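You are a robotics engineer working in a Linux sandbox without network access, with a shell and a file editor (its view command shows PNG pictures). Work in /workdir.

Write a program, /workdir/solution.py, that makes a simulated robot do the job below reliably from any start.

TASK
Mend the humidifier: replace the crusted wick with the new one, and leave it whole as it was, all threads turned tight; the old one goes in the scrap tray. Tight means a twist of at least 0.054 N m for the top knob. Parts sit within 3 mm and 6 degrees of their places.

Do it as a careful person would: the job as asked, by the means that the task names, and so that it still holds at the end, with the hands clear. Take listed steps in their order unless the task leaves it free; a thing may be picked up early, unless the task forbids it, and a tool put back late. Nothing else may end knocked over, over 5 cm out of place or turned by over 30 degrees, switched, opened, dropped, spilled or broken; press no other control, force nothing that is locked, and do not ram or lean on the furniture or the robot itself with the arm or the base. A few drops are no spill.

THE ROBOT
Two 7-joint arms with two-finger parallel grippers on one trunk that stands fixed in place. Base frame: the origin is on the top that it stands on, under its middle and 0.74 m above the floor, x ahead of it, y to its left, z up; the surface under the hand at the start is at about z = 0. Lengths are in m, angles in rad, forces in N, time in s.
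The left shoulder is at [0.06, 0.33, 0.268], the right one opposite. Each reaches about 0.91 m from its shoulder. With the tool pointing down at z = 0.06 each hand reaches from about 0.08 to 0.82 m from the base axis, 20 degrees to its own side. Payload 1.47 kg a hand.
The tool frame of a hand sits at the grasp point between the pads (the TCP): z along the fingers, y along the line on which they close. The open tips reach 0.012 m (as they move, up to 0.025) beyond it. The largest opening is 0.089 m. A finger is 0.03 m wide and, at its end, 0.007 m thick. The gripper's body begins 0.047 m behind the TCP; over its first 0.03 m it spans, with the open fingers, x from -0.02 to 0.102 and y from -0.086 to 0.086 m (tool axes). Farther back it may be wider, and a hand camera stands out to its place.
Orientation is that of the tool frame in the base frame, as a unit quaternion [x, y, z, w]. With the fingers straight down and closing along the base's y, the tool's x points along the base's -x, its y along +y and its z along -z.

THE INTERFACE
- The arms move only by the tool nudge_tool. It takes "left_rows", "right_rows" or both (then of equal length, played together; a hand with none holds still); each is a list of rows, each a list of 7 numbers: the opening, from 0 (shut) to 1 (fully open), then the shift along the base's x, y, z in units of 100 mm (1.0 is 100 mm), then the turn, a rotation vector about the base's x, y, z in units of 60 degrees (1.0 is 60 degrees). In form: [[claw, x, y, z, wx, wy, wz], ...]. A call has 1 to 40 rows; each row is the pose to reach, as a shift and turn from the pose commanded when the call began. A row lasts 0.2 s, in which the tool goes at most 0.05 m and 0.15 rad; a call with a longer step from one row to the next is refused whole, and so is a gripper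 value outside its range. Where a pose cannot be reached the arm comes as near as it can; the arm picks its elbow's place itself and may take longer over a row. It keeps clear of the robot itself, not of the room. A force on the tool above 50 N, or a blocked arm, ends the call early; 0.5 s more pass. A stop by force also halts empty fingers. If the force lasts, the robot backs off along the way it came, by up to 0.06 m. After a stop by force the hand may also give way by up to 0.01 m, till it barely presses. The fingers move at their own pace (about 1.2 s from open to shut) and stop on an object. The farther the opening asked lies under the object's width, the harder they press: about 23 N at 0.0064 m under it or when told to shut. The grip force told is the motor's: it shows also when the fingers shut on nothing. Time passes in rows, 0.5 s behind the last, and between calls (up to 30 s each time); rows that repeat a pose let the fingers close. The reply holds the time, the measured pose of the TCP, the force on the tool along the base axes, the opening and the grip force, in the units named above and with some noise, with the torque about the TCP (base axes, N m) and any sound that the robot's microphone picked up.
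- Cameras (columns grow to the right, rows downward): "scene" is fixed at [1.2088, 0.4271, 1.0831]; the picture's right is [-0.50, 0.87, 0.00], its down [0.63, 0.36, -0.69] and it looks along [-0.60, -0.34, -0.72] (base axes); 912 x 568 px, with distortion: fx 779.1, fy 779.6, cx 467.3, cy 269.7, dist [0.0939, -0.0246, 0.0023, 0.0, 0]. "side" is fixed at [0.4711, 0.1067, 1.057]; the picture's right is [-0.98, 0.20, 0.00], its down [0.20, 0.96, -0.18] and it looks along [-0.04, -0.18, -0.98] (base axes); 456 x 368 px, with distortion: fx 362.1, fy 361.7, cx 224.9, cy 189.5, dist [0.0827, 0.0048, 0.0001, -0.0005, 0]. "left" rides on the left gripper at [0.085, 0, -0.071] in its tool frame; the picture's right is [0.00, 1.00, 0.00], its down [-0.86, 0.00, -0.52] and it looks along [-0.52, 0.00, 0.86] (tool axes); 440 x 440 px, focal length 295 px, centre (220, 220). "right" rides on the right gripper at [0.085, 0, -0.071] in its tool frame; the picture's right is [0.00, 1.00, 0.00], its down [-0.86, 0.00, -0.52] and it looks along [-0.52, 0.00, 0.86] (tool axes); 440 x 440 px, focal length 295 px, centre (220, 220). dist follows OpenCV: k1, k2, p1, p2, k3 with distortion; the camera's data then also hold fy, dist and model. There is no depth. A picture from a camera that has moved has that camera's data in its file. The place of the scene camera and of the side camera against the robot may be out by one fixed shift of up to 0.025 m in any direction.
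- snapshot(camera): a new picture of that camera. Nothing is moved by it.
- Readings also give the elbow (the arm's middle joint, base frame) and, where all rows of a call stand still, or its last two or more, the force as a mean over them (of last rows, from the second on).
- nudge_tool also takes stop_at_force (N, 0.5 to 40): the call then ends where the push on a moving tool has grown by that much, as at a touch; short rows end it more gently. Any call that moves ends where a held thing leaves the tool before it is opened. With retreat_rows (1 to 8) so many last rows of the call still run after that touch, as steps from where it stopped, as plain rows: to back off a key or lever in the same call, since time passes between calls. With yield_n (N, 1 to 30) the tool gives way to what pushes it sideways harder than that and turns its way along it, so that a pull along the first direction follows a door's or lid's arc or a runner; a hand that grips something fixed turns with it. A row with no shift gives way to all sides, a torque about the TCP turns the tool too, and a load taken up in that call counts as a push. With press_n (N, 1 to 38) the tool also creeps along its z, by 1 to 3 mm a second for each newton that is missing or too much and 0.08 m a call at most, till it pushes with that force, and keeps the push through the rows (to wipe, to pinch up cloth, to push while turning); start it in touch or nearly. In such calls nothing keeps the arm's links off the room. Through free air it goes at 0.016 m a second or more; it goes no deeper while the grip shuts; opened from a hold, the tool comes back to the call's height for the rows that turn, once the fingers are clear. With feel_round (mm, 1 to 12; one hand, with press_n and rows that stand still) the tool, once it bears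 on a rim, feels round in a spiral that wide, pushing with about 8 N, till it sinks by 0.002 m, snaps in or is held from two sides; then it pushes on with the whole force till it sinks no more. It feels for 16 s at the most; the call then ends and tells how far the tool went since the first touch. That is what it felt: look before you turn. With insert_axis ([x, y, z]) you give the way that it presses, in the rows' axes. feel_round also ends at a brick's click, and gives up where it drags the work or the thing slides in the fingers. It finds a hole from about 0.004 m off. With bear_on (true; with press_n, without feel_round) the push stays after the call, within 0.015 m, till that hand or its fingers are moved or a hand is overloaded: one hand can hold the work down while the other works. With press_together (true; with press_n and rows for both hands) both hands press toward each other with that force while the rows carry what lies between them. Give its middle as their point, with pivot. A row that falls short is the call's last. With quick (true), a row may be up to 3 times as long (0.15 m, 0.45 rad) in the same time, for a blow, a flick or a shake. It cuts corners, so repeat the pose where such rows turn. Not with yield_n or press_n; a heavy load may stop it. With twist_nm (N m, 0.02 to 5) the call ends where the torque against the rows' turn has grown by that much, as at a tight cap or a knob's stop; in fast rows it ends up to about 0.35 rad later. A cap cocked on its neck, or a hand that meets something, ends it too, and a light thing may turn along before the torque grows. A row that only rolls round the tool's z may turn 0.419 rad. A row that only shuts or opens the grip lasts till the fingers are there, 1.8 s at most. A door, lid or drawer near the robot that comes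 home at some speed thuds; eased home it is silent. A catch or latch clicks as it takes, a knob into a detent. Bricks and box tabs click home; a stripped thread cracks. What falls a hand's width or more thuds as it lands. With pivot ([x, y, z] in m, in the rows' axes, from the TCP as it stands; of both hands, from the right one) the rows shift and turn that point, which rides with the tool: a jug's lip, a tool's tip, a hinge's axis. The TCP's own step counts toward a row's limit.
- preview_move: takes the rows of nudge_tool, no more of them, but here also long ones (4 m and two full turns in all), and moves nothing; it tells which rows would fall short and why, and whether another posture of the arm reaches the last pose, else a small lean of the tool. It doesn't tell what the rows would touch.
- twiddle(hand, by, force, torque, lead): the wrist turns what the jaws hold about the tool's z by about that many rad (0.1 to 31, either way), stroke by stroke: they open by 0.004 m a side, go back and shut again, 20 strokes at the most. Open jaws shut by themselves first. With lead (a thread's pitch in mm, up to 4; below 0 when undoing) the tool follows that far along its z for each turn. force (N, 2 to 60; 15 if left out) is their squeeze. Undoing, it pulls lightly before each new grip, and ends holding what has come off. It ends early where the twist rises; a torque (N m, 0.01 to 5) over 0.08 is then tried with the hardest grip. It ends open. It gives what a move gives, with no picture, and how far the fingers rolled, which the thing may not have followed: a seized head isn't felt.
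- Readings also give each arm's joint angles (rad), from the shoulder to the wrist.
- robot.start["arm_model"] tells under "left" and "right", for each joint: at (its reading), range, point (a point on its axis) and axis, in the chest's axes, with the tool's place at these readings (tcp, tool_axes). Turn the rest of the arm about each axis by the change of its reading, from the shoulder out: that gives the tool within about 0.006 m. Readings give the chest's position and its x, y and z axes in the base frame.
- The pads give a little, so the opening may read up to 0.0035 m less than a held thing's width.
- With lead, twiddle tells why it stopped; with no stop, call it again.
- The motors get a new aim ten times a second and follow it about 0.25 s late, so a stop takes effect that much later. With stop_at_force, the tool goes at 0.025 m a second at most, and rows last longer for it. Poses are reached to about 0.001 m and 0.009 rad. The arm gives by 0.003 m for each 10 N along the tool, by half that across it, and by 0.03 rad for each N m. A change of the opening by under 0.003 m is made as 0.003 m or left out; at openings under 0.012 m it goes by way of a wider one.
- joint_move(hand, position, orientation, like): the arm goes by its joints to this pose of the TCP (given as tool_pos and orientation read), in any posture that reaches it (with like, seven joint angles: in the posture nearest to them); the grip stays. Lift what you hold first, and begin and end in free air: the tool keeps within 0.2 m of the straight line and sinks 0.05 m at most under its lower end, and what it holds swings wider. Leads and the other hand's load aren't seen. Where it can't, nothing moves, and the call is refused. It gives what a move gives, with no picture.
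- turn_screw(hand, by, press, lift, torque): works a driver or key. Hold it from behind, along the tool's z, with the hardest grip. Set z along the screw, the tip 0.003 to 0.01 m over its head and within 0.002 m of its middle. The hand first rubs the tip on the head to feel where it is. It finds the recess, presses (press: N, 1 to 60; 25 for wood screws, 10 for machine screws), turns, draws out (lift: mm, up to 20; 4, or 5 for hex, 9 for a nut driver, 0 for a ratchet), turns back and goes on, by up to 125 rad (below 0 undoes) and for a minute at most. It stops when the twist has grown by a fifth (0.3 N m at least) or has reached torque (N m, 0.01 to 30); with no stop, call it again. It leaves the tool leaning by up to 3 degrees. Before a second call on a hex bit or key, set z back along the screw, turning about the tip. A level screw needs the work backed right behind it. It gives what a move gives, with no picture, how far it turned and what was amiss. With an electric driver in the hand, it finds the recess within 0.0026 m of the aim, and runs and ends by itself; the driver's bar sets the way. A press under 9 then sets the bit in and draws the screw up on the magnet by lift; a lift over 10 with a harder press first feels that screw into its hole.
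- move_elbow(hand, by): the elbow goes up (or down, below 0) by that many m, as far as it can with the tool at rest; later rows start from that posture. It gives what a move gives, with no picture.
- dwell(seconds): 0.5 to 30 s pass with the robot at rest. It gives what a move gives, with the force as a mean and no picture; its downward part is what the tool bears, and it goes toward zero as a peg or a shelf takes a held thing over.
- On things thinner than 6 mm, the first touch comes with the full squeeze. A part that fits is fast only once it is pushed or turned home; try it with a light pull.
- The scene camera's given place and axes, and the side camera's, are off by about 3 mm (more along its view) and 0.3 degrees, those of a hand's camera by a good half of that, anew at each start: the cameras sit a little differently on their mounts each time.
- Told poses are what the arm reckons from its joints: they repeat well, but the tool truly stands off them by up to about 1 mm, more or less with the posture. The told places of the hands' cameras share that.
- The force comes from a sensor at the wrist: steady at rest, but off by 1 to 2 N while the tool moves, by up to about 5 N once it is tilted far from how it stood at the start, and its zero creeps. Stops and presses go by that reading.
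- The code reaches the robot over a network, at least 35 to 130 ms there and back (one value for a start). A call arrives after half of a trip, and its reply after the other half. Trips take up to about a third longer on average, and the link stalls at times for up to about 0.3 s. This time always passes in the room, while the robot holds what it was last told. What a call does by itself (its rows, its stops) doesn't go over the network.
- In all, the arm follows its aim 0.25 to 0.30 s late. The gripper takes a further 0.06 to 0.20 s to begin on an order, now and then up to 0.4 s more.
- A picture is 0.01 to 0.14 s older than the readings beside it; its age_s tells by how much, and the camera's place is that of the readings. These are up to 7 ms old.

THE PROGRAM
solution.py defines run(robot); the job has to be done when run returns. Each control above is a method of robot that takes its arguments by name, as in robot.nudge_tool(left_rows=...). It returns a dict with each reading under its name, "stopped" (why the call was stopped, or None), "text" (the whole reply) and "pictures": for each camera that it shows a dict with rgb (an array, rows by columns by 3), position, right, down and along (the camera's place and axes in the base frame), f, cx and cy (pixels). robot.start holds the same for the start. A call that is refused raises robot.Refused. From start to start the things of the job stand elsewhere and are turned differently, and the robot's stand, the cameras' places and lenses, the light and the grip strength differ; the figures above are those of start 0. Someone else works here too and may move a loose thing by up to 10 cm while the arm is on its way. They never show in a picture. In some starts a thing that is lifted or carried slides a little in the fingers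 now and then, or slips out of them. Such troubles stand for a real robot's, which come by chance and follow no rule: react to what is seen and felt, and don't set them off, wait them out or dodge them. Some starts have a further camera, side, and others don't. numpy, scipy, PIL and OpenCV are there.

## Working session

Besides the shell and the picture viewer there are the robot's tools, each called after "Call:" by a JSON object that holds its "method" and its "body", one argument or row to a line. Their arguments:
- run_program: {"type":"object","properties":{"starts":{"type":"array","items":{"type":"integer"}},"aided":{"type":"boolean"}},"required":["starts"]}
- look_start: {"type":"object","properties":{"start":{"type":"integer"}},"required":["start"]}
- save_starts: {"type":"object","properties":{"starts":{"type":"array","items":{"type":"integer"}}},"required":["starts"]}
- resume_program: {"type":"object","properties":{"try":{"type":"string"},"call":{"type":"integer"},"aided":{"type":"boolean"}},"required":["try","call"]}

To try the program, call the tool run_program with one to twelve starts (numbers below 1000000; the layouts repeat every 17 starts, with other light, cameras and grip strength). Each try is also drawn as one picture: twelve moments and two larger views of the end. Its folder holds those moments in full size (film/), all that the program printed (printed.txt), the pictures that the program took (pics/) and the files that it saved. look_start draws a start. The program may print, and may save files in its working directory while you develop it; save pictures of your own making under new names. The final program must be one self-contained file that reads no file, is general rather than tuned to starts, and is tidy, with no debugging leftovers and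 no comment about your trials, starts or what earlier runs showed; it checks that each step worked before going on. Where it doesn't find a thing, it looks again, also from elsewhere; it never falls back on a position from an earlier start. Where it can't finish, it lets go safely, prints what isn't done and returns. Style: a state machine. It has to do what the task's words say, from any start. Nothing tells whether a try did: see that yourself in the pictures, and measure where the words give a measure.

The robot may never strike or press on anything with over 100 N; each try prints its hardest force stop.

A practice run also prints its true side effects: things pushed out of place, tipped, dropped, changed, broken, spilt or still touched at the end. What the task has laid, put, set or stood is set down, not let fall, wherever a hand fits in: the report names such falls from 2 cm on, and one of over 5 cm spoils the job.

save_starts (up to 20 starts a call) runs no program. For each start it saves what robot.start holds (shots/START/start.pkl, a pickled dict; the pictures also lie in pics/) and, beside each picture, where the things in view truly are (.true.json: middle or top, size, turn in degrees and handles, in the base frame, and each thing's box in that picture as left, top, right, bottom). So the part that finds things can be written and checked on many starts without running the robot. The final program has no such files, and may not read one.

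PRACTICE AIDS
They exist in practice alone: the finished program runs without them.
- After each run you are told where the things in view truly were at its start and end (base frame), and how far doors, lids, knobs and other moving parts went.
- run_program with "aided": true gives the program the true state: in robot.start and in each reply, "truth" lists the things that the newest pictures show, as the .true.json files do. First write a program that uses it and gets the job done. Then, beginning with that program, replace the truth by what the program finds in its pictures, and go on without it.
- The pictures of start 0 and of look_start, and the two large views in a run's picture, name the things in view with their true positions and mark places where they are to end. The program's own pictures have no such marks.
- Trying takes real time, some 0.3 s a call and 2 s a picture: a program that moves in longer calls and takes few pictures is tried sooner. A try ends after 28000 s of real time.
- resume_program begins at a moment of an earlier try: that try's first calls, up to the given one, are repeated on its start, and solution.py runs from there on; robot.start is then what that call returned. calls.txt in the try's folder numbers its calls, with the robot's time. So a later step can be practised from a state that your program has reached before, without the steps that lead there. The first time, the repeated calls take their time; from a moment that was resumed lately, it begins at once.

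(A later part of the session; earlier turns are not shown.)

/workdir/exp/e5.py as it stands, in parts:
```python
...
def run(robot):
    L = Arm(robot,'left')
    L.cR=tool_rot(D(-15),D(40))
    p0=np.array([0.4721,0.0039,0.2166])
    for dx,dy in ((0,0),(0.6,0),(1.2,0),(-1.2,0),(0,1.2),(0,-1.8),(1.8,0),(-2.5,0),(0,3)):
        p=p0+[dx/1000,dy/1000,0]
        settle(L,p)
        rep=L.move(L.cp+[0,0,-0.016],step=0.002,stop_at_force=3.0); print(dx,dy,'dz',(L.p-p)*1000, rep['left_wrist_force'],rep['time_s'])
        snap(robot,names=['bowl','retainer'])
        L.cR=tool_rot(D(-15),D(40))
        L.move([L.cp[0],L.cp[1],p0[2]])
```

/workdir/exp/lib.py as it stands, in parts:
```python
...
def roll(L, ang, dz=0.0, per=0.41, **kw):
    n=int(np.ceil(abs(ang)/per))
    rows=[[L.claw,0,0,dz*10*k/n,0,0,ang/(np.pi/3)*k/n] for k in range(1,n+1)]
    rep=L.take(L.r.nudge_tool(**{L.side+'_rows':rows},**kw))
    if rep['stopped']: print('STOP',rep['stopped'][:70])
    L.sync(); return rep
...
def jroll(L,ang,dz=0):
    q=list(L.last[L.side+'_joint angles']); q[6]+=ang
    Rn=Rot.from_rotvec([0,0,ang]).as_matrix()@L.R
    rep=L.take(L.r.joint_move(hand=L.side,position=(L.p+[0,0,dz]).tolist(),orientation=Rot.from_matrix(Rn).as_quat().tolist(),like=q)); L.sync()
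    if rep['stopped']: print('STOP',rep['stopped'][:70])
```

```bash
cd /workdir; cut -c1-220 runs/010_start0/printed.txt | head -8
```

```text
[0.03, 0.04, 0.04, 0.03]
step 321.1 [482.6  -0.5 192.8] [-4.2, 4.2, 11.9] [0.12, 0.17, 0.06] 0.0273 q1 0.742 q7 -0.82
    [0.01, -0.01] []
   bowl [0.483, 0.0] 82.0 knob [0.167, 0.185] 140.0 rel 58.0
step 324.4 [482.7  -0.7 192.7] [-3.6, 4.4, 11.7] [0.05, 0.15, 0.09] 0.0273 q1 0.717 q7 -1.019
    [0.02, 0.01] []
   bowl [0.483, 0.0] 82.0 knob [0.167, 0.185] 129.0 rel 47.0
step 327.7 [482.4  -2.2 191.3] [-2.9, 1.0, 10.2] [0.07, 0.15, 0.22] 0.0276 q1 0.695 q7 -1.211
```

```bash
cd /workdir
mkdir -p src; cat > src/vision.py <<'EOF'
import time

import cv2
import numpy as np
from scipy.spatial.transform import Rotation

UP = np.array([0.0, 0.0, 1.0])
EYE = np.eye(3)


def turn(rotvec):
    return Rotation.from_rotvec(rotvec).as_matrix()


def rotvec(matrix):
    return Rotation.from_matrix(matrix).as_rotvec()


def unit(v):
    return v / (np.linalg.norm(v, axis=-1, keepdims=True) + 1e-12)


def wrap(angle, period=2 * np.pi):
    return (angle + period / 2) % period - period / 2


def heading(angle):
    return np.array([np.cos(angle), np.sin(angle), 0.0])


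class View:
    """A picture with its camera. `mount` corrects the told camera pose, in the camera's own axes."""

    def __init__(self, picture, mount=None, hidden=None):
        self.rgb = picture["rgb"]
        self.height, self.width = self.rgb.shape[:2]
        self.smooth = cv2.GaussianBlur(self.rgb.astype(np.float32), (0, 0), 0.7)
        axes = np.column_stack([picture["right"], picture["down"], picture["along"]])
        self.told = np.array(picture["position"], float), Rotation.from_matrix(axes).as_matrix()
        self.focal = np.array([picture["f"], picture.get("fy", picture["f"])], float)
        self.centre = np.array([picture["cx"], picture["cy"]], float) - 0.5
        self.dist = np.array(picture.get("dist", np.zeros(5)), float)
        self.hidden = np.zeros((self.height, self.width), bool) if hidden is None else hidden
        self.set_mount(np.zeros(6) if mount is None else mount)

    def set_mount(self, mount):
        position, axes = self.told
        self.position, self.axes = position + axes @ mount[:3], axes @ turn(mount[3:])

    def project(self, points):
        local = (points - self.position) @ self.axes
        xy = local[..., :2] / np.maximum(local[..., 2:], 1e-3)
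        if self.dist.any():
            k1, k2, p1, p2, k3 = self.dist
            x, y = xy[..., 0], xy[..., 1]
            r2 = np.minimum(x * x + y * y, 1.5)
            gain = 1 + r2 * (k1 + r2 * (k2 + r2 * k3))
            xy = np.stack([x * gain + 2 * p1 * x * y + p2 * (r2 + 2 * x * x),
                           y * gain + 2 * p2 * x * y + p1 * (r2 + 2 * y * y)], -1)
        return xy * self.focal + self.centre

    def shows(self, pixels, border=2):
        col, row = np.rint(pixels[..., 0]).astype(int), np.rint(pixels[..., 1]).astype(int)
        inside = (col >= border) & (col < self.width - border) & (row >= border) & (row < self.height - border)
        return inside & ~self.hidden[np.clip(row, 0, self.height - 1), np.clip(col, 0, self.width - 1)]

    def sample(self, image, pixels):
        flat = pixels.reshape(-1, 2).astype(np.float32)
        count = len(flat)
        flat = np.pad(flat, ((0, 256 - count % 256), (0, 0))).reshape(-1, 256, 2)
        values = cv2.remap(image, flat, None, cv2.INTER_LINEAR, borderMode=cv2.BORDER_REPLICATE)
        return values.reshape((-1,) + image.shape[2:])[:count].reshape(pixels.shape[:-1] + image.shape[2:])

    def normals(self, points, tangents):
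        pixels = self.project(points)
        along = unit(self.project(points + 1e-4 * tangents) - pixels)
        return pixels, np.column_stack([-along[:, 1], along[:, 0]])

    def edges_near(self, pixels, normals, reach):
        """The offset (px) along each normal to the likeliest colour edge, and that edge's strength."""
        steps = np.arange(-reach - 1.5, reach + 1.51, 0.5)
        across = np.column_stack([normals[:, 1], -normals[:, 0]])
        line = pixels[:, None] + steps[None, :, None] * normals[:, None]
        colour = sum(self.sample(self.smooth, line + k * across[:, None]) for k in (-1, 0, 1)) / 3
        level = np.sqrt(colour + 10)
        slope = np.linalg.norm(level[:, 2:] - level[:, :-2], axis=2)
        plain = np.linalg.norm(colour[:, 2:] - colour[:, :-2], axis=2)
        peak = (plain[:, 1:-1] >= plain[:, :-2]) & (plain[:, 1:-1] > plain[:, 2:])
        where = steps[2:-2]
        merit = np.sqrt(slope[:, 1:-1]) * peak * np.exp(-0.5 * (where / (0.8 * reach)) ** 2)
        best, rows = merit.argmax(1), np.arange(len(pixels))
        before, at, after = plain[rows, best], plain[rows, best + 1], plain[rows, best + 2]
        fine = 0.25 * (before - after) / np.minimum(before - 2 * at + after, -1e-6)
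        return where[best] + np.clip(fine, -0.25, 0.25), slope[rows, best + 1] * peak[rows, best]


class Shape:
    """A solid of revolution about z from closed (radius, height) profiles in mm, with optional extra edges."""

    CELL = 0.00025

    def __init__(self, profiles, blockers=(), wires=None):
        self.profiles = [np.array(p, float) / 1000 for p in profiles]
        self.blockers = [np.array(p, float) / 1000 for p in blockers]
        self.wires = wires
        corners = np.vstack(self.profiles + self.blockers)
        self.radius, self.height = corners.max(0)
        self.solid = self.raster(self.profiles)
        self.cover = self.raster(self.profiles + self.blockers)

    def raster(self, profiles):
        grid = np.zeros((int(self.height / self.CELL) + 3, int(self.radius / self.CELL) + 3), np.uint8)
        for profile in profiles:
            cv2.fillPoly(grid, [np.rint(profile / self.CELL).astype(np.int32)], 1)
        return cv2.erode(grid, np.ones((3, 3), np.uint8)) > 0

    def in_sight(self, points, eye, grid):
        rays = unit(eye - points)
        far = np.hypot(2 * self.radius, self.height)
        steps = np.concatenate([np.arange(0.0003, 0.012, 0.0006), np.arange(0.012, far, 0.0015)])
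        march = points[:, None] + steps[None, :, None] * rays[:, None]
        col = np.rint(np.hypot(march[..., 0], march[..., 1]) / self.CELL).astype(int)
        row = np.rint(march[..., 2] / self.CELL).astype(int)
        inside = (row >= 0) & (row < grid.shape[0]) & (col < grid.shape[1])
        return ~(inside & grid[np.clip(row, 0, grid.shape[0] - 1), np.minimum(col, grid.shape[1] - 1)]).any(1)

    def outline(self, eye, spacing):
        """Points and tangents of the rims and silhouettes that show from `eye` (the shape's own frame)."""
        off_axis, bearing = np.hypot(eye[0], eye[1]) + 1e-9, np.arctan2(eye[1], eye[0])
        points, tangents = [], []
        for profile in self.profiles:
            sides = np.roll(profile, -1, 0) - profile
            outward = unit(np.column_stack([sides[:, 1], -sides[:, 0]]))
            for i, (r, z) in enumerate(profile):
                if r > 0:
                    phi = np.linspace(0, 2 * np.pi, max(12, int(2 * np.pi * r / spacing)), endpoint=False)
                    lit = [n[0] * (off_axis * np.cos(phi) - r) + n[1] * (eye[2] - z) > 0
                           for n in (outward[i - 1], outward[i])]
                    sharp = outward[i - 1] @ outward[i] < 0.8
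                    phi = phi[(lit[0] != lit[1]) | (lit[0] & sharp)] + bearing
                    points.append(np.column_stack([r * np.cos(phi), r * np.sin(phi), np.full_like(phi, z)]))
                    tangents.append(np.column_stack([-np.sin(phi), np.cos(phi), np.zeros_like(phi)]))
                n = outward[i]
                cosine = (r * n[0] - n[1] * (eye[2] - z)) / (n[0] * off_axis) if n[0] > 0.05 else 2
                if abs(cosine) < 1:
                    count = int(np.linalg.norm(sides[i]) / spacing)
                    rz = profile[i] + np.outer((np.arange(count) + 0.5) / max(count, 1), sides[i])
                    for phi in bearing + np.arccos(cosine) * np.array([-1, 1]):
                        points.append(np.outer(rz[:, 0], heading(phi)) + np.outer(rz[:, 1], UP))
                        tangents.append(np.tile(unit(sides[i, 0] * heading(phi) + sides[i, 1] * UP), (count, 1)))
        points, tangents = np.vstack(points), np.vstack(tangents)
        seen = self.in_sight(points, eye, self.cover)
        points, tangents = points[seen], tangents[seen]
        if self.wires is not None:
            every = max(1, int(spacing / 0.001))
            wire, along = self.wires[0][::every], self.wires[1][::every]
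            seen = self.in_sight(wire, eye, self.solid)
            points, tangents = np.vstack([points, wire[seen]]), np.vstack([tangents, along[seen]])
        return points, tangents


class Pose:
    """Where a shape stands: the middle of its foot, and its axes."""

    def __init__(self, position, axes=EYE):
        self.position, self.axes = np.array(position, float), axes

    def to_world(self, points):
        return points @ self.axes.T + self.position

    def to_local(self, points):
        return (points - self.position) @ self.axes

    def moved(self, step):
        return Pose(self.position + step[:3], turn(step[3:6]) @ self.axes)

    def then(self, other):
        return Pose(self.to_world(other.position), self.axes @ other.axes)

    def inverse(self):
        return Pose(-self.position @ self.axes, self.axes.T)

    @property
    def lean(self):
        return np.arccos(np.clip(self.axes[2, 2], -1, 1))


def visible_outline(shape, pose, view, gap=4.0):
    """The shape's edges that the view shows, about `gap` pixels apart (the shape's own frame)."""
    eye = pose.to_local(view.position)
    spacing = gap * np.linalg.norm(eye - UP * shape.height / 2) / view.focal[0]
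    points, tangents = shape.outline(eye, spacing)
    seen = view.shows(view.project(pose.to_world(points)))
    return points[seen], tangents[seen]
EOF
cat > exp/dev.py <<'EOF'
import sys, json, glob, pickle
sys.path.insert(0,'/workdir/src')
import cv2, numpy as np
np.set_printoptions(precision=3,suppress=True,linewidth=170)
def load(path):
    d=json.load(open(path+'.json')); d['rgb']=cv2.imread(path+'.png')[:,:,::-1].copy(); return d
def overlay(view,items,box=None,sc=3,flip=False):
    from vision import visible_outline
    allp=[]
    for shape,pose in items:
        p,t=visible_outline(shape,pose,view,gap=4); allp.append(view.project(pose.to_world(p)))
    allp=np.vstack(allp)
    if box is None:
        lo=np.maximum(allp.min(0)-12,0).astype(int); hi=(allp.max(0)+12).astype(int); box=(lo[0],lo[1],hi[0],hi[1])
    im=view.rgb[box[1]:box[3],box[0]:box[2],::-1]
    if sc>20: sc=sc/max(im.shape[:2])
    im=cv2.resize((255*(im/255.)**0.75).astype(np.uint8),None,fx=sc,fy=sc,interpolation=cv2.INTER_CUBIC)
    for q in allp:
        x,y=(q-box[:2]+0.5)*sc-0.5
        cv2.circle(im,(int(round(x*4)),int(round(y*4))),4,(0,0,255),-1,shift=2)
    return im[::-1,::-1].copy() if flip else im
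def grid(ims,cols,out):
    H=max(i.shape[0] for i in ims); W=max(i.shape[1] for i in ims)
    ims=[cv2.copyMakeBorder(i,0,H-i.shape[0],0,W-i.shape[1],0) for i in ims]
    while len(ims)%cols: ims.append(np.zeros_like(ims[0]))
    cv2.imwrite(out,np.vstack([np.hstack(ims[i:i+cols]) for i in range(0,len(ims),cols)]))
EOF
cat > exp/m1.py <<'EOF'
from dev import *
from vision import *
def hubdisc(R,t,r,h,hole=4.5): return [(hole,0),(R,0),(R,t),(r,t),(r,h),(hole,h)]
def up(p,z): return [(r,h+z) for r,h in p]
bowl=[(0,0),(60,0),(62,36),(57.5,36),(56,8),(0,8)]
rod=[(0,8),(4,8),(4,168),(3,169),(0,169)]
hous=[(54,0),(57,0),(57,6),(62,6),(62,20),(61,45),(57,70),(50,94),(42,94),(42,91),(54,60)]
hub=[(4.5,91),(14,91),(14,110),(4.5,110)]
knob=[(0,0),(14,0),(14,16),(11.5,18.5),(0,18.5)]
wick=[(10,0),(27,0),(27,60),(10,60)]
whole=Shape([bowl,up(hous,30),up(hub,30),up(hubdisc(40,3,12,17),140),up(knob,158)])
bare=Shape([bowl,rod,up(wick,8),up(hubdisc(29,3,10.6,15),68),up([(4.5,0),(15.6,0),(15.6,24),(4.5,24)],83),up([(4.5,0),(10,0),(10,16),(4.5,16)],107)])
P=Pose([0.4795,0.002,0.009])
ims=[overlay(View(load('runs/002_start0/pics/008_left')),[(whole,P)],sc=900,flip=True),overlay(View(load('runs/005_start0/pics/099_left')),[(bare,P)],sc=900,flip=True)]
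grid(ims,2,'tmp/a.png')
EOF
python3 exp/m1.py
```

```text
(no output)
```

View /workdir/tmp/a.png

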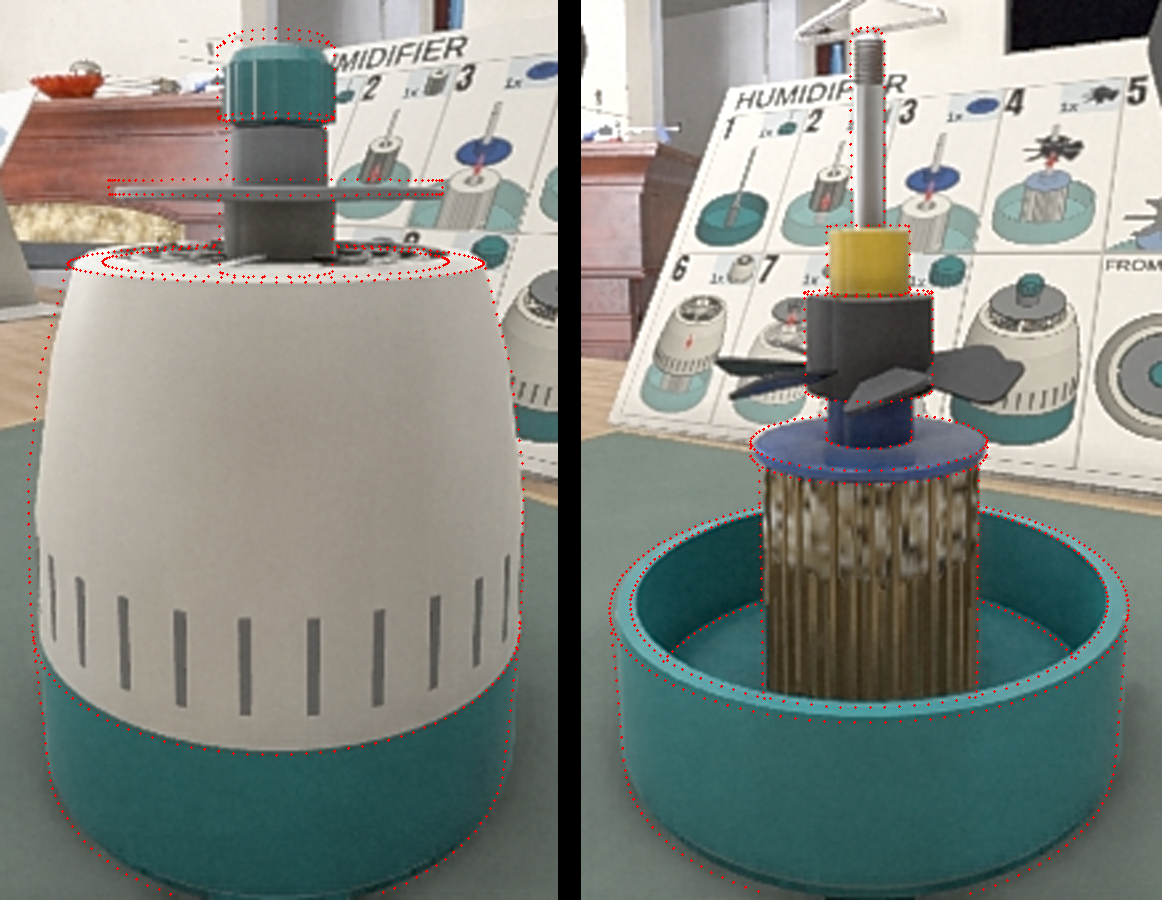

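```bash
cd /workdir; cat >> src/vision.py <<'EOF'


CAMERA_AT = np.array([0.085, 0.0, -0.071])
CAMERA_AXES = np.array([[0.0, -0.857, -0.516], [1.0, 0.0, 0.0], [0.0, -0.516, 0.857]])
FULL_OPENING = 0.089


def tip_reach(opening):
    """How far the finger tips reach beyond the TCP: the links swing forward as they shut."""
    return np.sqrt(0.055 ** 2 - (0.0355 - (FULL_OPENING - opening) / 2) ** 2) - 0.030


def finger_mask(picture, opening):
    """The pixels of a hand camera's picture that the hand itself may cover."""
    mask = np.zeros(picture["rgb"].shape[:2], np.uint8)
    pad, tip = opening / 2, tip_reach(opening)
    links = [[(0.016, pad, tip - 0.003), (0.016, pad + 0.007, tip - 0.003), (0.012, pad + 0.007, tip),
              (0.012, pad, tip), (0.016, pad, tip - 0.045), (0.016, pad + 0.010, tip - 0.045)],
             [(0.016, pad + 0.008, tip - 0.038), (0.016, pad + 0.020, tip - 0.038), (0.010, pad + 0.012, tip - 0.02),
              (0.016, pad + 0.003, tip - 0.05), (0.016, 0.012, -0.06), (0.016, 0.028, -0.06)],
             [(0.008, pad + 0.010, tip - 0.04), (0.008, pad + 0.040, tip - 0.055), (0.008, 0.065, -0.07),
              (0.008, 0.03, -0.07)]]
    for link in links:
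        for side in (-1, 1):
            corners = np.array([(sign * x, side * y, z) for x, y, z in link for sign in (-1, 1)])
            local = (corners - CAMERA_AT) @ CAMERA_AXES
            pixels = picture["f"] * local[:, :2] / local[:, 2:] + [picture["cx"], picture["cy"]]
            cv2.fillConvexPoly(mask, cv2.convexHull(np.rint(pixels).astype(np.int32)), 1)
    mask[-18:] = 1
    return cv2.dilate(mask, cv2.getStructuringElement(cv2.MORPH_ELLIPSE, (13, 13))) > 0
EOF
cat > exp/m2.py <<'EOF'
from dev import *
from vision import *
ims=[]
for f,w in (('002_start0/pics/003',.0888),('005_start0/pics/085',.028),('006_start0/pics/178',.0513),('006_start0/pics/125',.02)):
    p=load(f'runs/{f}_left'); m=finger_mask(p,w)
    im=(255*(p['rgb'][:,:,::-1]/255.)**0.6).astype(np.uint8)
    cs,_=cv2.findContours(m.astype(np.uint8),cv2.RETR_LIST,cv2.CHAIN_APPROX_NONE); cv2.drawContours(im,cs,-1,(0,0,255),1); ims.append(im[200:])
grid(ims,2,'tmp/a.png')
EOF
python3 exp/m2.py
```

```text
(no output)
```

View /workdir/tmp/a.png

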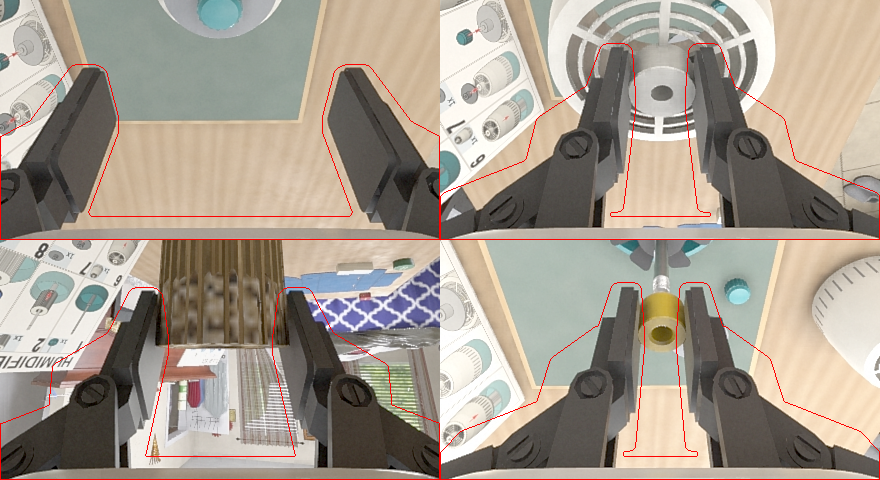

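```bash
cd /workdir; cat > exp/m3.py <<'EOF'
from dev import *
from vision import *
from scipy.optimize import least_squares
P0=dict(b_r0=59,b_r1=61.5,b_ri=57.5,b_h=36,b_rf=56,b_zf=10,
 h_z0=6,h_r0=61.5,h_r1=61.5,h_r2=60,h_r3=57,h_r4=53.5,h_rt=49.5,h_zt=94,h_ri=42,hub_r=14,hub_z=110,hub_hole=4.5,
 d_R=40,d_t=2.5,d_r=12,d_h=17,d_hole=4.5,k_r=13.6,k_z=15.5,k_rt=11.5,k_h=17.5,k_0=158,
 w_r=26.5,w_h=60,w_hole=10,r_R=29,r_t=3,r_r=10.6,r_h=15,r_hole=4.5,f_r=15.6,f_h=24,f_hole=4.5,s_r=10,s_h=16,s_hole=4.5,rod_r=4,rod_rt=3,rod_z=169)
def up(p,z): return [(r,h+z) for r,h in p]
def prof(name,p):
    g=type('o',(),p)
    if name=='bowl': return [[(0,0),(g.b_r0,0),(g.b_r1,g.b_h),(g.b_ri,g.b_h),(g.b_rf,g.b_zf),(0,g.b_zf)]]
    if name=='rod': return [[(0,40),(g.rod_r,40),(g.rod_r,g.rod_z-1),(g.rod_rt,g.rod_z),(0,g.rod_z)]]
    if name=='housing': return [[(0,g.h_z0),(g.h_r0,g.h_z0),(g.h_r1,28),(g.h_r2,46),(g.h_r3,64),(g.h_r4,80),(g.h_rt,g.h_zt),(g.h_ri,g.h_zt),(g.h_ri,g.h_zt-0.3),(0,g.h_zt-0.3)],[(g.hub_hole,g.h_zt-3),(g.hub_r,g.h_zt-3),(g.hub_r,g.hub_z),(g.hub_hole,g.hub_z)]]
    if name=='deflector': return [[(g.d_hole,0),(g.d_R,0),(g.d_R,g.d_t),(g.d_r,g.d_t),(g.d_r,g.d_h),(g.d_hole,g.d_h)]]
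    if name=='retainer': return [[(g.r_hole,0),(g.r_R,0),(g.r_R,g.r_t),(g.r_r,g.r_t),(g.r_r,g.r_h),(g.r_hole,g.r_h)]]
    if name=='knob': return [[(0,0),(g.k_r,0),(g.k_r,g.k_z),(g.k_rt,g.k_h),(0,g.k_h)]]
    if name=='wick': return [[(g.w_hole,0),(g.w_r,0),(g.w_r,g.w_h),(g.w_hole,g.w_h)]]
    if name=='fan': return [[(g.f_hole,0),(g.f_r,0),(g.f_r,g.f_h),(g.f_hole,g.f_h)]]
    if name=='spacer': return [[(g.s_hole,0),(g.s_r,0),(g.s_r,g.s_h),(g.s_hole,g.s_h)]]
SEAT=dict(bowl=0,rod=0,wick=8,retainer=68,fan=83,spacer=107,housing=30,deflector=140,knob=158)
def build(names,p):
    out=[]
    for n in names:
        for q in prof(n,p): out.append(up(q,SEAT[n]) if len(names)>1 else q)
    return out
def blk(names):
    return [up([(15,0),(39,0),(39,11),(15,11)],83 if len(names)>1 else 0)] if 'fan' in names else []
W=['bowl','housing','deflector','knob']; B=['bowl','rod','wick','retainer','fan','spacer']
H=(0.4795,0.002,0.009)
kn=(['knob'],'kn',(0.6,0.09,0.009)); de=(['deflector'],'de',(0.68,0.051,0.009)); sp=(['spacer'],'sp',(0.61,-0.05,0.009)); ho=(['housing'],'ho',(0.62,0.25,0))
obs=[('002_start0/pics/003',.0888,[(W,'A',H)]),('002_start0/pics/006',.0888,[(W,'A',H)]),('002_start0/pics/008',.0888,[(W,'A',H)]),('002_start0/pics/012',.045,[(W,'A',H)]),('002_start0/pics/000',.0888,[(W,'A',H)]),
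('002_start0/pics/024',.028,[(W[:3],'A2',H)]),
('005_start0/pics/051',.028,[(W[:3]+['rod'],'B',H)]),('005_start0/pics/059',.05,[kn]),('005_start0/pics/063',.05,[(W[:3]+['rod'],'B',H)]),('005_start0/pics/075',.05,[de,kn]),
('005_start0/pics/078',.05,[(W[:2]+['rod'],'B',H)]),('005_start0/pics/081',.028,[(W[:2]+['rod'],'B',H)]),('005_start0/pics/092',.05,[ho]),
('005_start0/pics/095',.0888,[(B,'B',H),kn,de]),('005_start0/pics/097',.0888,[(B,'B',H),kn,de]),('005_start0/pics/099',.0888,[(B,'B',H)]),
('006_start0/pics/121',.04,[(B,'B',H),kn]),('006_start0/pics/133',.04,[sp]),('006_start0/pics/137',.046,[(B[:5],'B',H)]),('006_start0/pics/139',.046,[(B[:5],'B',H)]),
('006_start0/pics/143',.031,[(B[:4],'B',H),de,sp,kn]),('006_start0/pics/150',.046,[(['fan'],'fa',(0.499,0.2,0))]),('006_start0/pics/154',.036,[(B[:4],'B',H)]),('006_start0/pics/156',.036,[(B[:4],'B',H)]),
('006_start0/pics/161',.021,[(B[:3],'B',H),de,sp,kn]),('006_start0/pics/167',.036,[(['retainer'],'re',(0.501,0.32,0))]),('006_start0/pics/172',.07,[(B[:3],'B',H)]),('006_start0/pics/174',.07,[(B[:3],'B',H)])]
views=[]
for f,w,_ in obs:
    p=load(f'runs/{f}_left'); views.append(View(p,hidden=finger_mask(p,w)))
inst={}
for _,_,it in obs:
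    for n,k,pos in it: inst.setdefault(k,np.array(pos,float))
keys=list(P0); ik=list(inst)
nP=len(keys); x=np.zeros(nP+6+2*len(ik)+3*len(obs))
def unpack(x):
    p={k:P0[k]+v for k,v in zip(keys,x[:nP])}; m=x[nP:nP+6]*[1e-3,1e-3,1e-3,1e-2,1e-2,1e-2]
    o={k:inst[k]+[*(x[nP+6+2*i:nP+8+2*i]*1e-3),0] for i,k in enumerate(ik)}
    return p,m,o,x[nP+6+2*len(ik):].reshape(-1,3)*1e-3
for reach in (5,3,2,2):
    p,m,o,e=unpack(x); data=[]
    for vi,(v,(_,_,it)) in enumerate(zip(views,obs)):
        v.set_mount(m)
        for names,k,_ in it:
            pr=build(names,p); sh=Shape(pr,blk(names)); pose=Pose(o[k]+e[vi])
            pts,tan=visible_outline(sh,pose,v,gap=3)
            px,nr=v.normals(pose.to_world(pts),tan); off,st=v.edges_near(px,nr,reach); ok=st>0.25
            V=np.vstack(pr)/1000; nxt=np.concatenate([np.roll(np.arange(len(q)),-1)+s for q,s in zip(pr,np.cumsum([0]+[len(q) for q in pr]))])
            rz=np.column_stack([np.hypot(pts[:,0],pts[:,1]),pts[:,2]]); S=V[nxt]-V
            t=np.clip(((rz[:,None]-V)*S).sum(2)/((S*S).sum(1)+1e-12),0,1); dd=np.linalg.norm(rz[:,None]-V-t[...,None]*S,axis=2); j=dd.argmin(1)
            data.append((vi,names,k,j[ok],nxt[j][ok],t[np.arange(len(j)),j][ok],np.arctan2(pts[:,1],pts[:,0])[ok],(px+nr*off[:,None])[ok],nr[ok],np.minimum(st[ok],1)))
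    def res(x,split=False):
        p,m,o,e=unpack(x); out=[]
        for v in views: v.set_mount(m)
        for vi,names,k,j,j2,t,phi,tg,nr,w in data:
            V=np.vstack(build(names,p))/1000; rz=V[j]*(1-t[:,None])+V[j2]*t[:,None]
            pts=np.column_stack([rz[:,0]*np.cos(phi),rz[:,0]*np.sin(phi),rz[:,1]])+o[k]+e[vi]
            r=((views[vi].project(pts)-tg)*nr).sum(1)
            out.append(r if split else np.sign(r)*np.sqrt(np.log1p((r/0.4)**2))*w*0.5)
        if split: return out
        return np.concatenate(out+[x[:nP]/1.5,x[nP:nP+3]/1.5,x[nP+3:nP+6]/0.3,x[nP+6:nP+6+2*len(ik)]/0.7,x[nP+6+2*len(ik):]/0.15])
    x=least_squares(res,x,max_nfev=8).x
    print(reach,[round(float(np.median(np.abs(r))),2) for r in res(x,True)])
p,m,o,e=unpack(x)
print({k:round(float(v),1) for k,v in p.items()}); print('mount',m*1000); print({k:v*1000 for k,v in o.items()}); print((e*1000).round(1).tolist())
pickle.dump((p,m,o,e),open('tmp/fit.pkl','wb'))
ims=[]
for vi in (2,10,12,15,20,7):
    ims.append(overlay(views[vi],[(Shape(build(n,p),blk(n)),Pose(o[k]+e[vi])) for n,k,_ in obs[vi][2][:1]],sc=620,flip=True))
grid(ims,3,'tmp/a.png')
EOF
time python3 exp/m3.py
```

```text
5 [0.3, 0.53, 0.87, 0.37, 0.32, 0.44, 0.44, 0.71, 0.3, 0.27, 0.87, 0.3, 0.37, 0.31, 0.19, 0.44, 0.2, 0.28, 0.24, 0.34, 0.3, 0.16, 0.31, 0.29, 0.18, 0.2, 0.38, 0.27, 0.23, 0.26, 0.23, 0.2, 0.21, 0.28, 0.18, 0.23, 0.29, 0.22, 0.23, 0.27]
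3 [0.27, 0.3, 0.44, 0.31, 0.25, 0.29, 0.31, 0.48, 0.27, 0.29, 0.71, 0.25, 0.29, 0.27, 0.16, 0.45, 0.18, 0.21, 0.29, 0.24, 0.24, 0.13, 0.24, 0.16, 0.16, 0.18, 0.24, 0.27, 0.2, 0.36, 0.2, 0.19, 0.19, 0.16, 0.2, 0.18, 0.36, 0.18, 0.15, 0.19]
2 [0.27, 0.24, 0.36, 0.28, 0.22, 0.31, 0.29, 0.26, 0.26, 0.27, 0.55, 0.24, 0.27, 0.27, 0.13, 0.23, 0.18, 0.18, 0.13, 0.24, 0.19, 0.12, 0.19, 0.15, 0.14, 0.17, 0.21, 0.27, 0.22, 0.17, 0.2, 0.15, 0.16, 0.14, 0.21, 0.14, 0.19, 0.16, 0.13, 0.17]
2 [0.26, 0.24, 0.37, 0.28, 0.25, 0.28, 0.3, 0.26, 0.25, 0.25, 0.57, 0.24, 0.26, 0.26, 0.14, 0.2, 0.21, 0.18, 0.13, 0.23, 0.2, 0.12, 0.2, 0.15, 0.15, 0.18, 0.22, 0.28, 0.24, 0.16, 0.24, 0.17, 0.17, 0.14, 0.22, 0.17, 0.13, 0.17, 0.15, 0.18]
{'b_r0': 59.0, 'b_r1': 61.9, 'b_ri': 57.7, 'b_h': 35.7, 'b_rf': 56.9, 'b_zf': 7.6, 'h_z0': 5.7, 'h_r0': 61.9, 'h_r1': 61.8, 'h_r2': 60.2, 'h_r3': 57.5, 'h_r4': 54.3, 'h_rt': 50.0, 'h_zt': 96.6, 'h_ri': 41.7, 'hub_r': 14.0, 'hub_z': 109.9, 'hub_hole': 4.5, 'd_R': 40.0, 'd_t': 2.1, 'd_r': 11.8, 'd_h': 15.9, 'd_hole': 4.1, 'k_r': 13.7, 'k_z': 13.0, 'k_rt': 11.0, 'k_h': 16.5, 'k_0': 158.0, 'w_r': 26.9, 'w_h': 59.6, 'w_hole': 9.8, 'r_R': 29.1, 'r_t': 2.2, 'r_r': 10.7, 'r_h': 14.5, 'r_hole': 4.4, 'f_r': 15.8, 'f_h': 23.3, 'f_hole': 4.1, 's_r': 10.0, 's_h': 15.1, 's_hole': 4.5, 'rod_r': 3.9, 'rod_rt': 3.0, 'rod_z': 169.0}
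mount [-0.821  0.195 -3.742 -0.166 -0.196 -0.829]
{'A': array([477.557,   1.865,   9.   ]), 'A2': array([477.867,   2.368,   9.   ]), 'B': array([477.915,   2.375,   9.   ]), 'kn': array([598.326,  90.146,   9.   ]), 'de': array([679.521,  50.286,   9.   ]), 'ho': array([618.643, 249.599,   0.   ]), 'sp': array([608.903, -50.039,   9.   ]), 'fa': array([499.122, 199.626,   0.   ]), 're': array([499.842, 319.292,   0.   ])}
[[0.1, 0.2, 0.0], [-0.3, -0.3, 0.0], [-0.1, -0.3, -0.1], [0.2, 0.2, -0.0], [0.0, 0.2, -0.0], [-0.1, 0.0, -0.2], [-0.1, -0.0, 0.1], [-0.0, 0.0, -0.0], [0.1, 0.0, 0.3], [0.0, 0.1, 0.1], [0.2, 0.1, 0.1], [-0.1, -0.0, 0.2], [-0.1, -0.0, 0.0], [0.3, -0.1, 0.1], [0.0, -0.4, 0.1], [0.0, -0.4, 0.1], [0.0, 0.0, 0.1], [-0.0, 0.1, -0.0], [-0.2, -0.2, -0.4], [0.1, -0.2, -0.1], [-0.0, 0.2, -0.1], [0.0, -0.0, 0.0], [-0.4, 0.6, -0.6], [0.1, 0.0, -0.1], [-0.1, 0.0, 0.1], [-0.1, -0.0, -0.1], [-0.1, 0.1, 0.1], [-0.1, -0.1, 0.1]]
real	0m40.491s
user	0m48.344s
sys	0m0.891s
```

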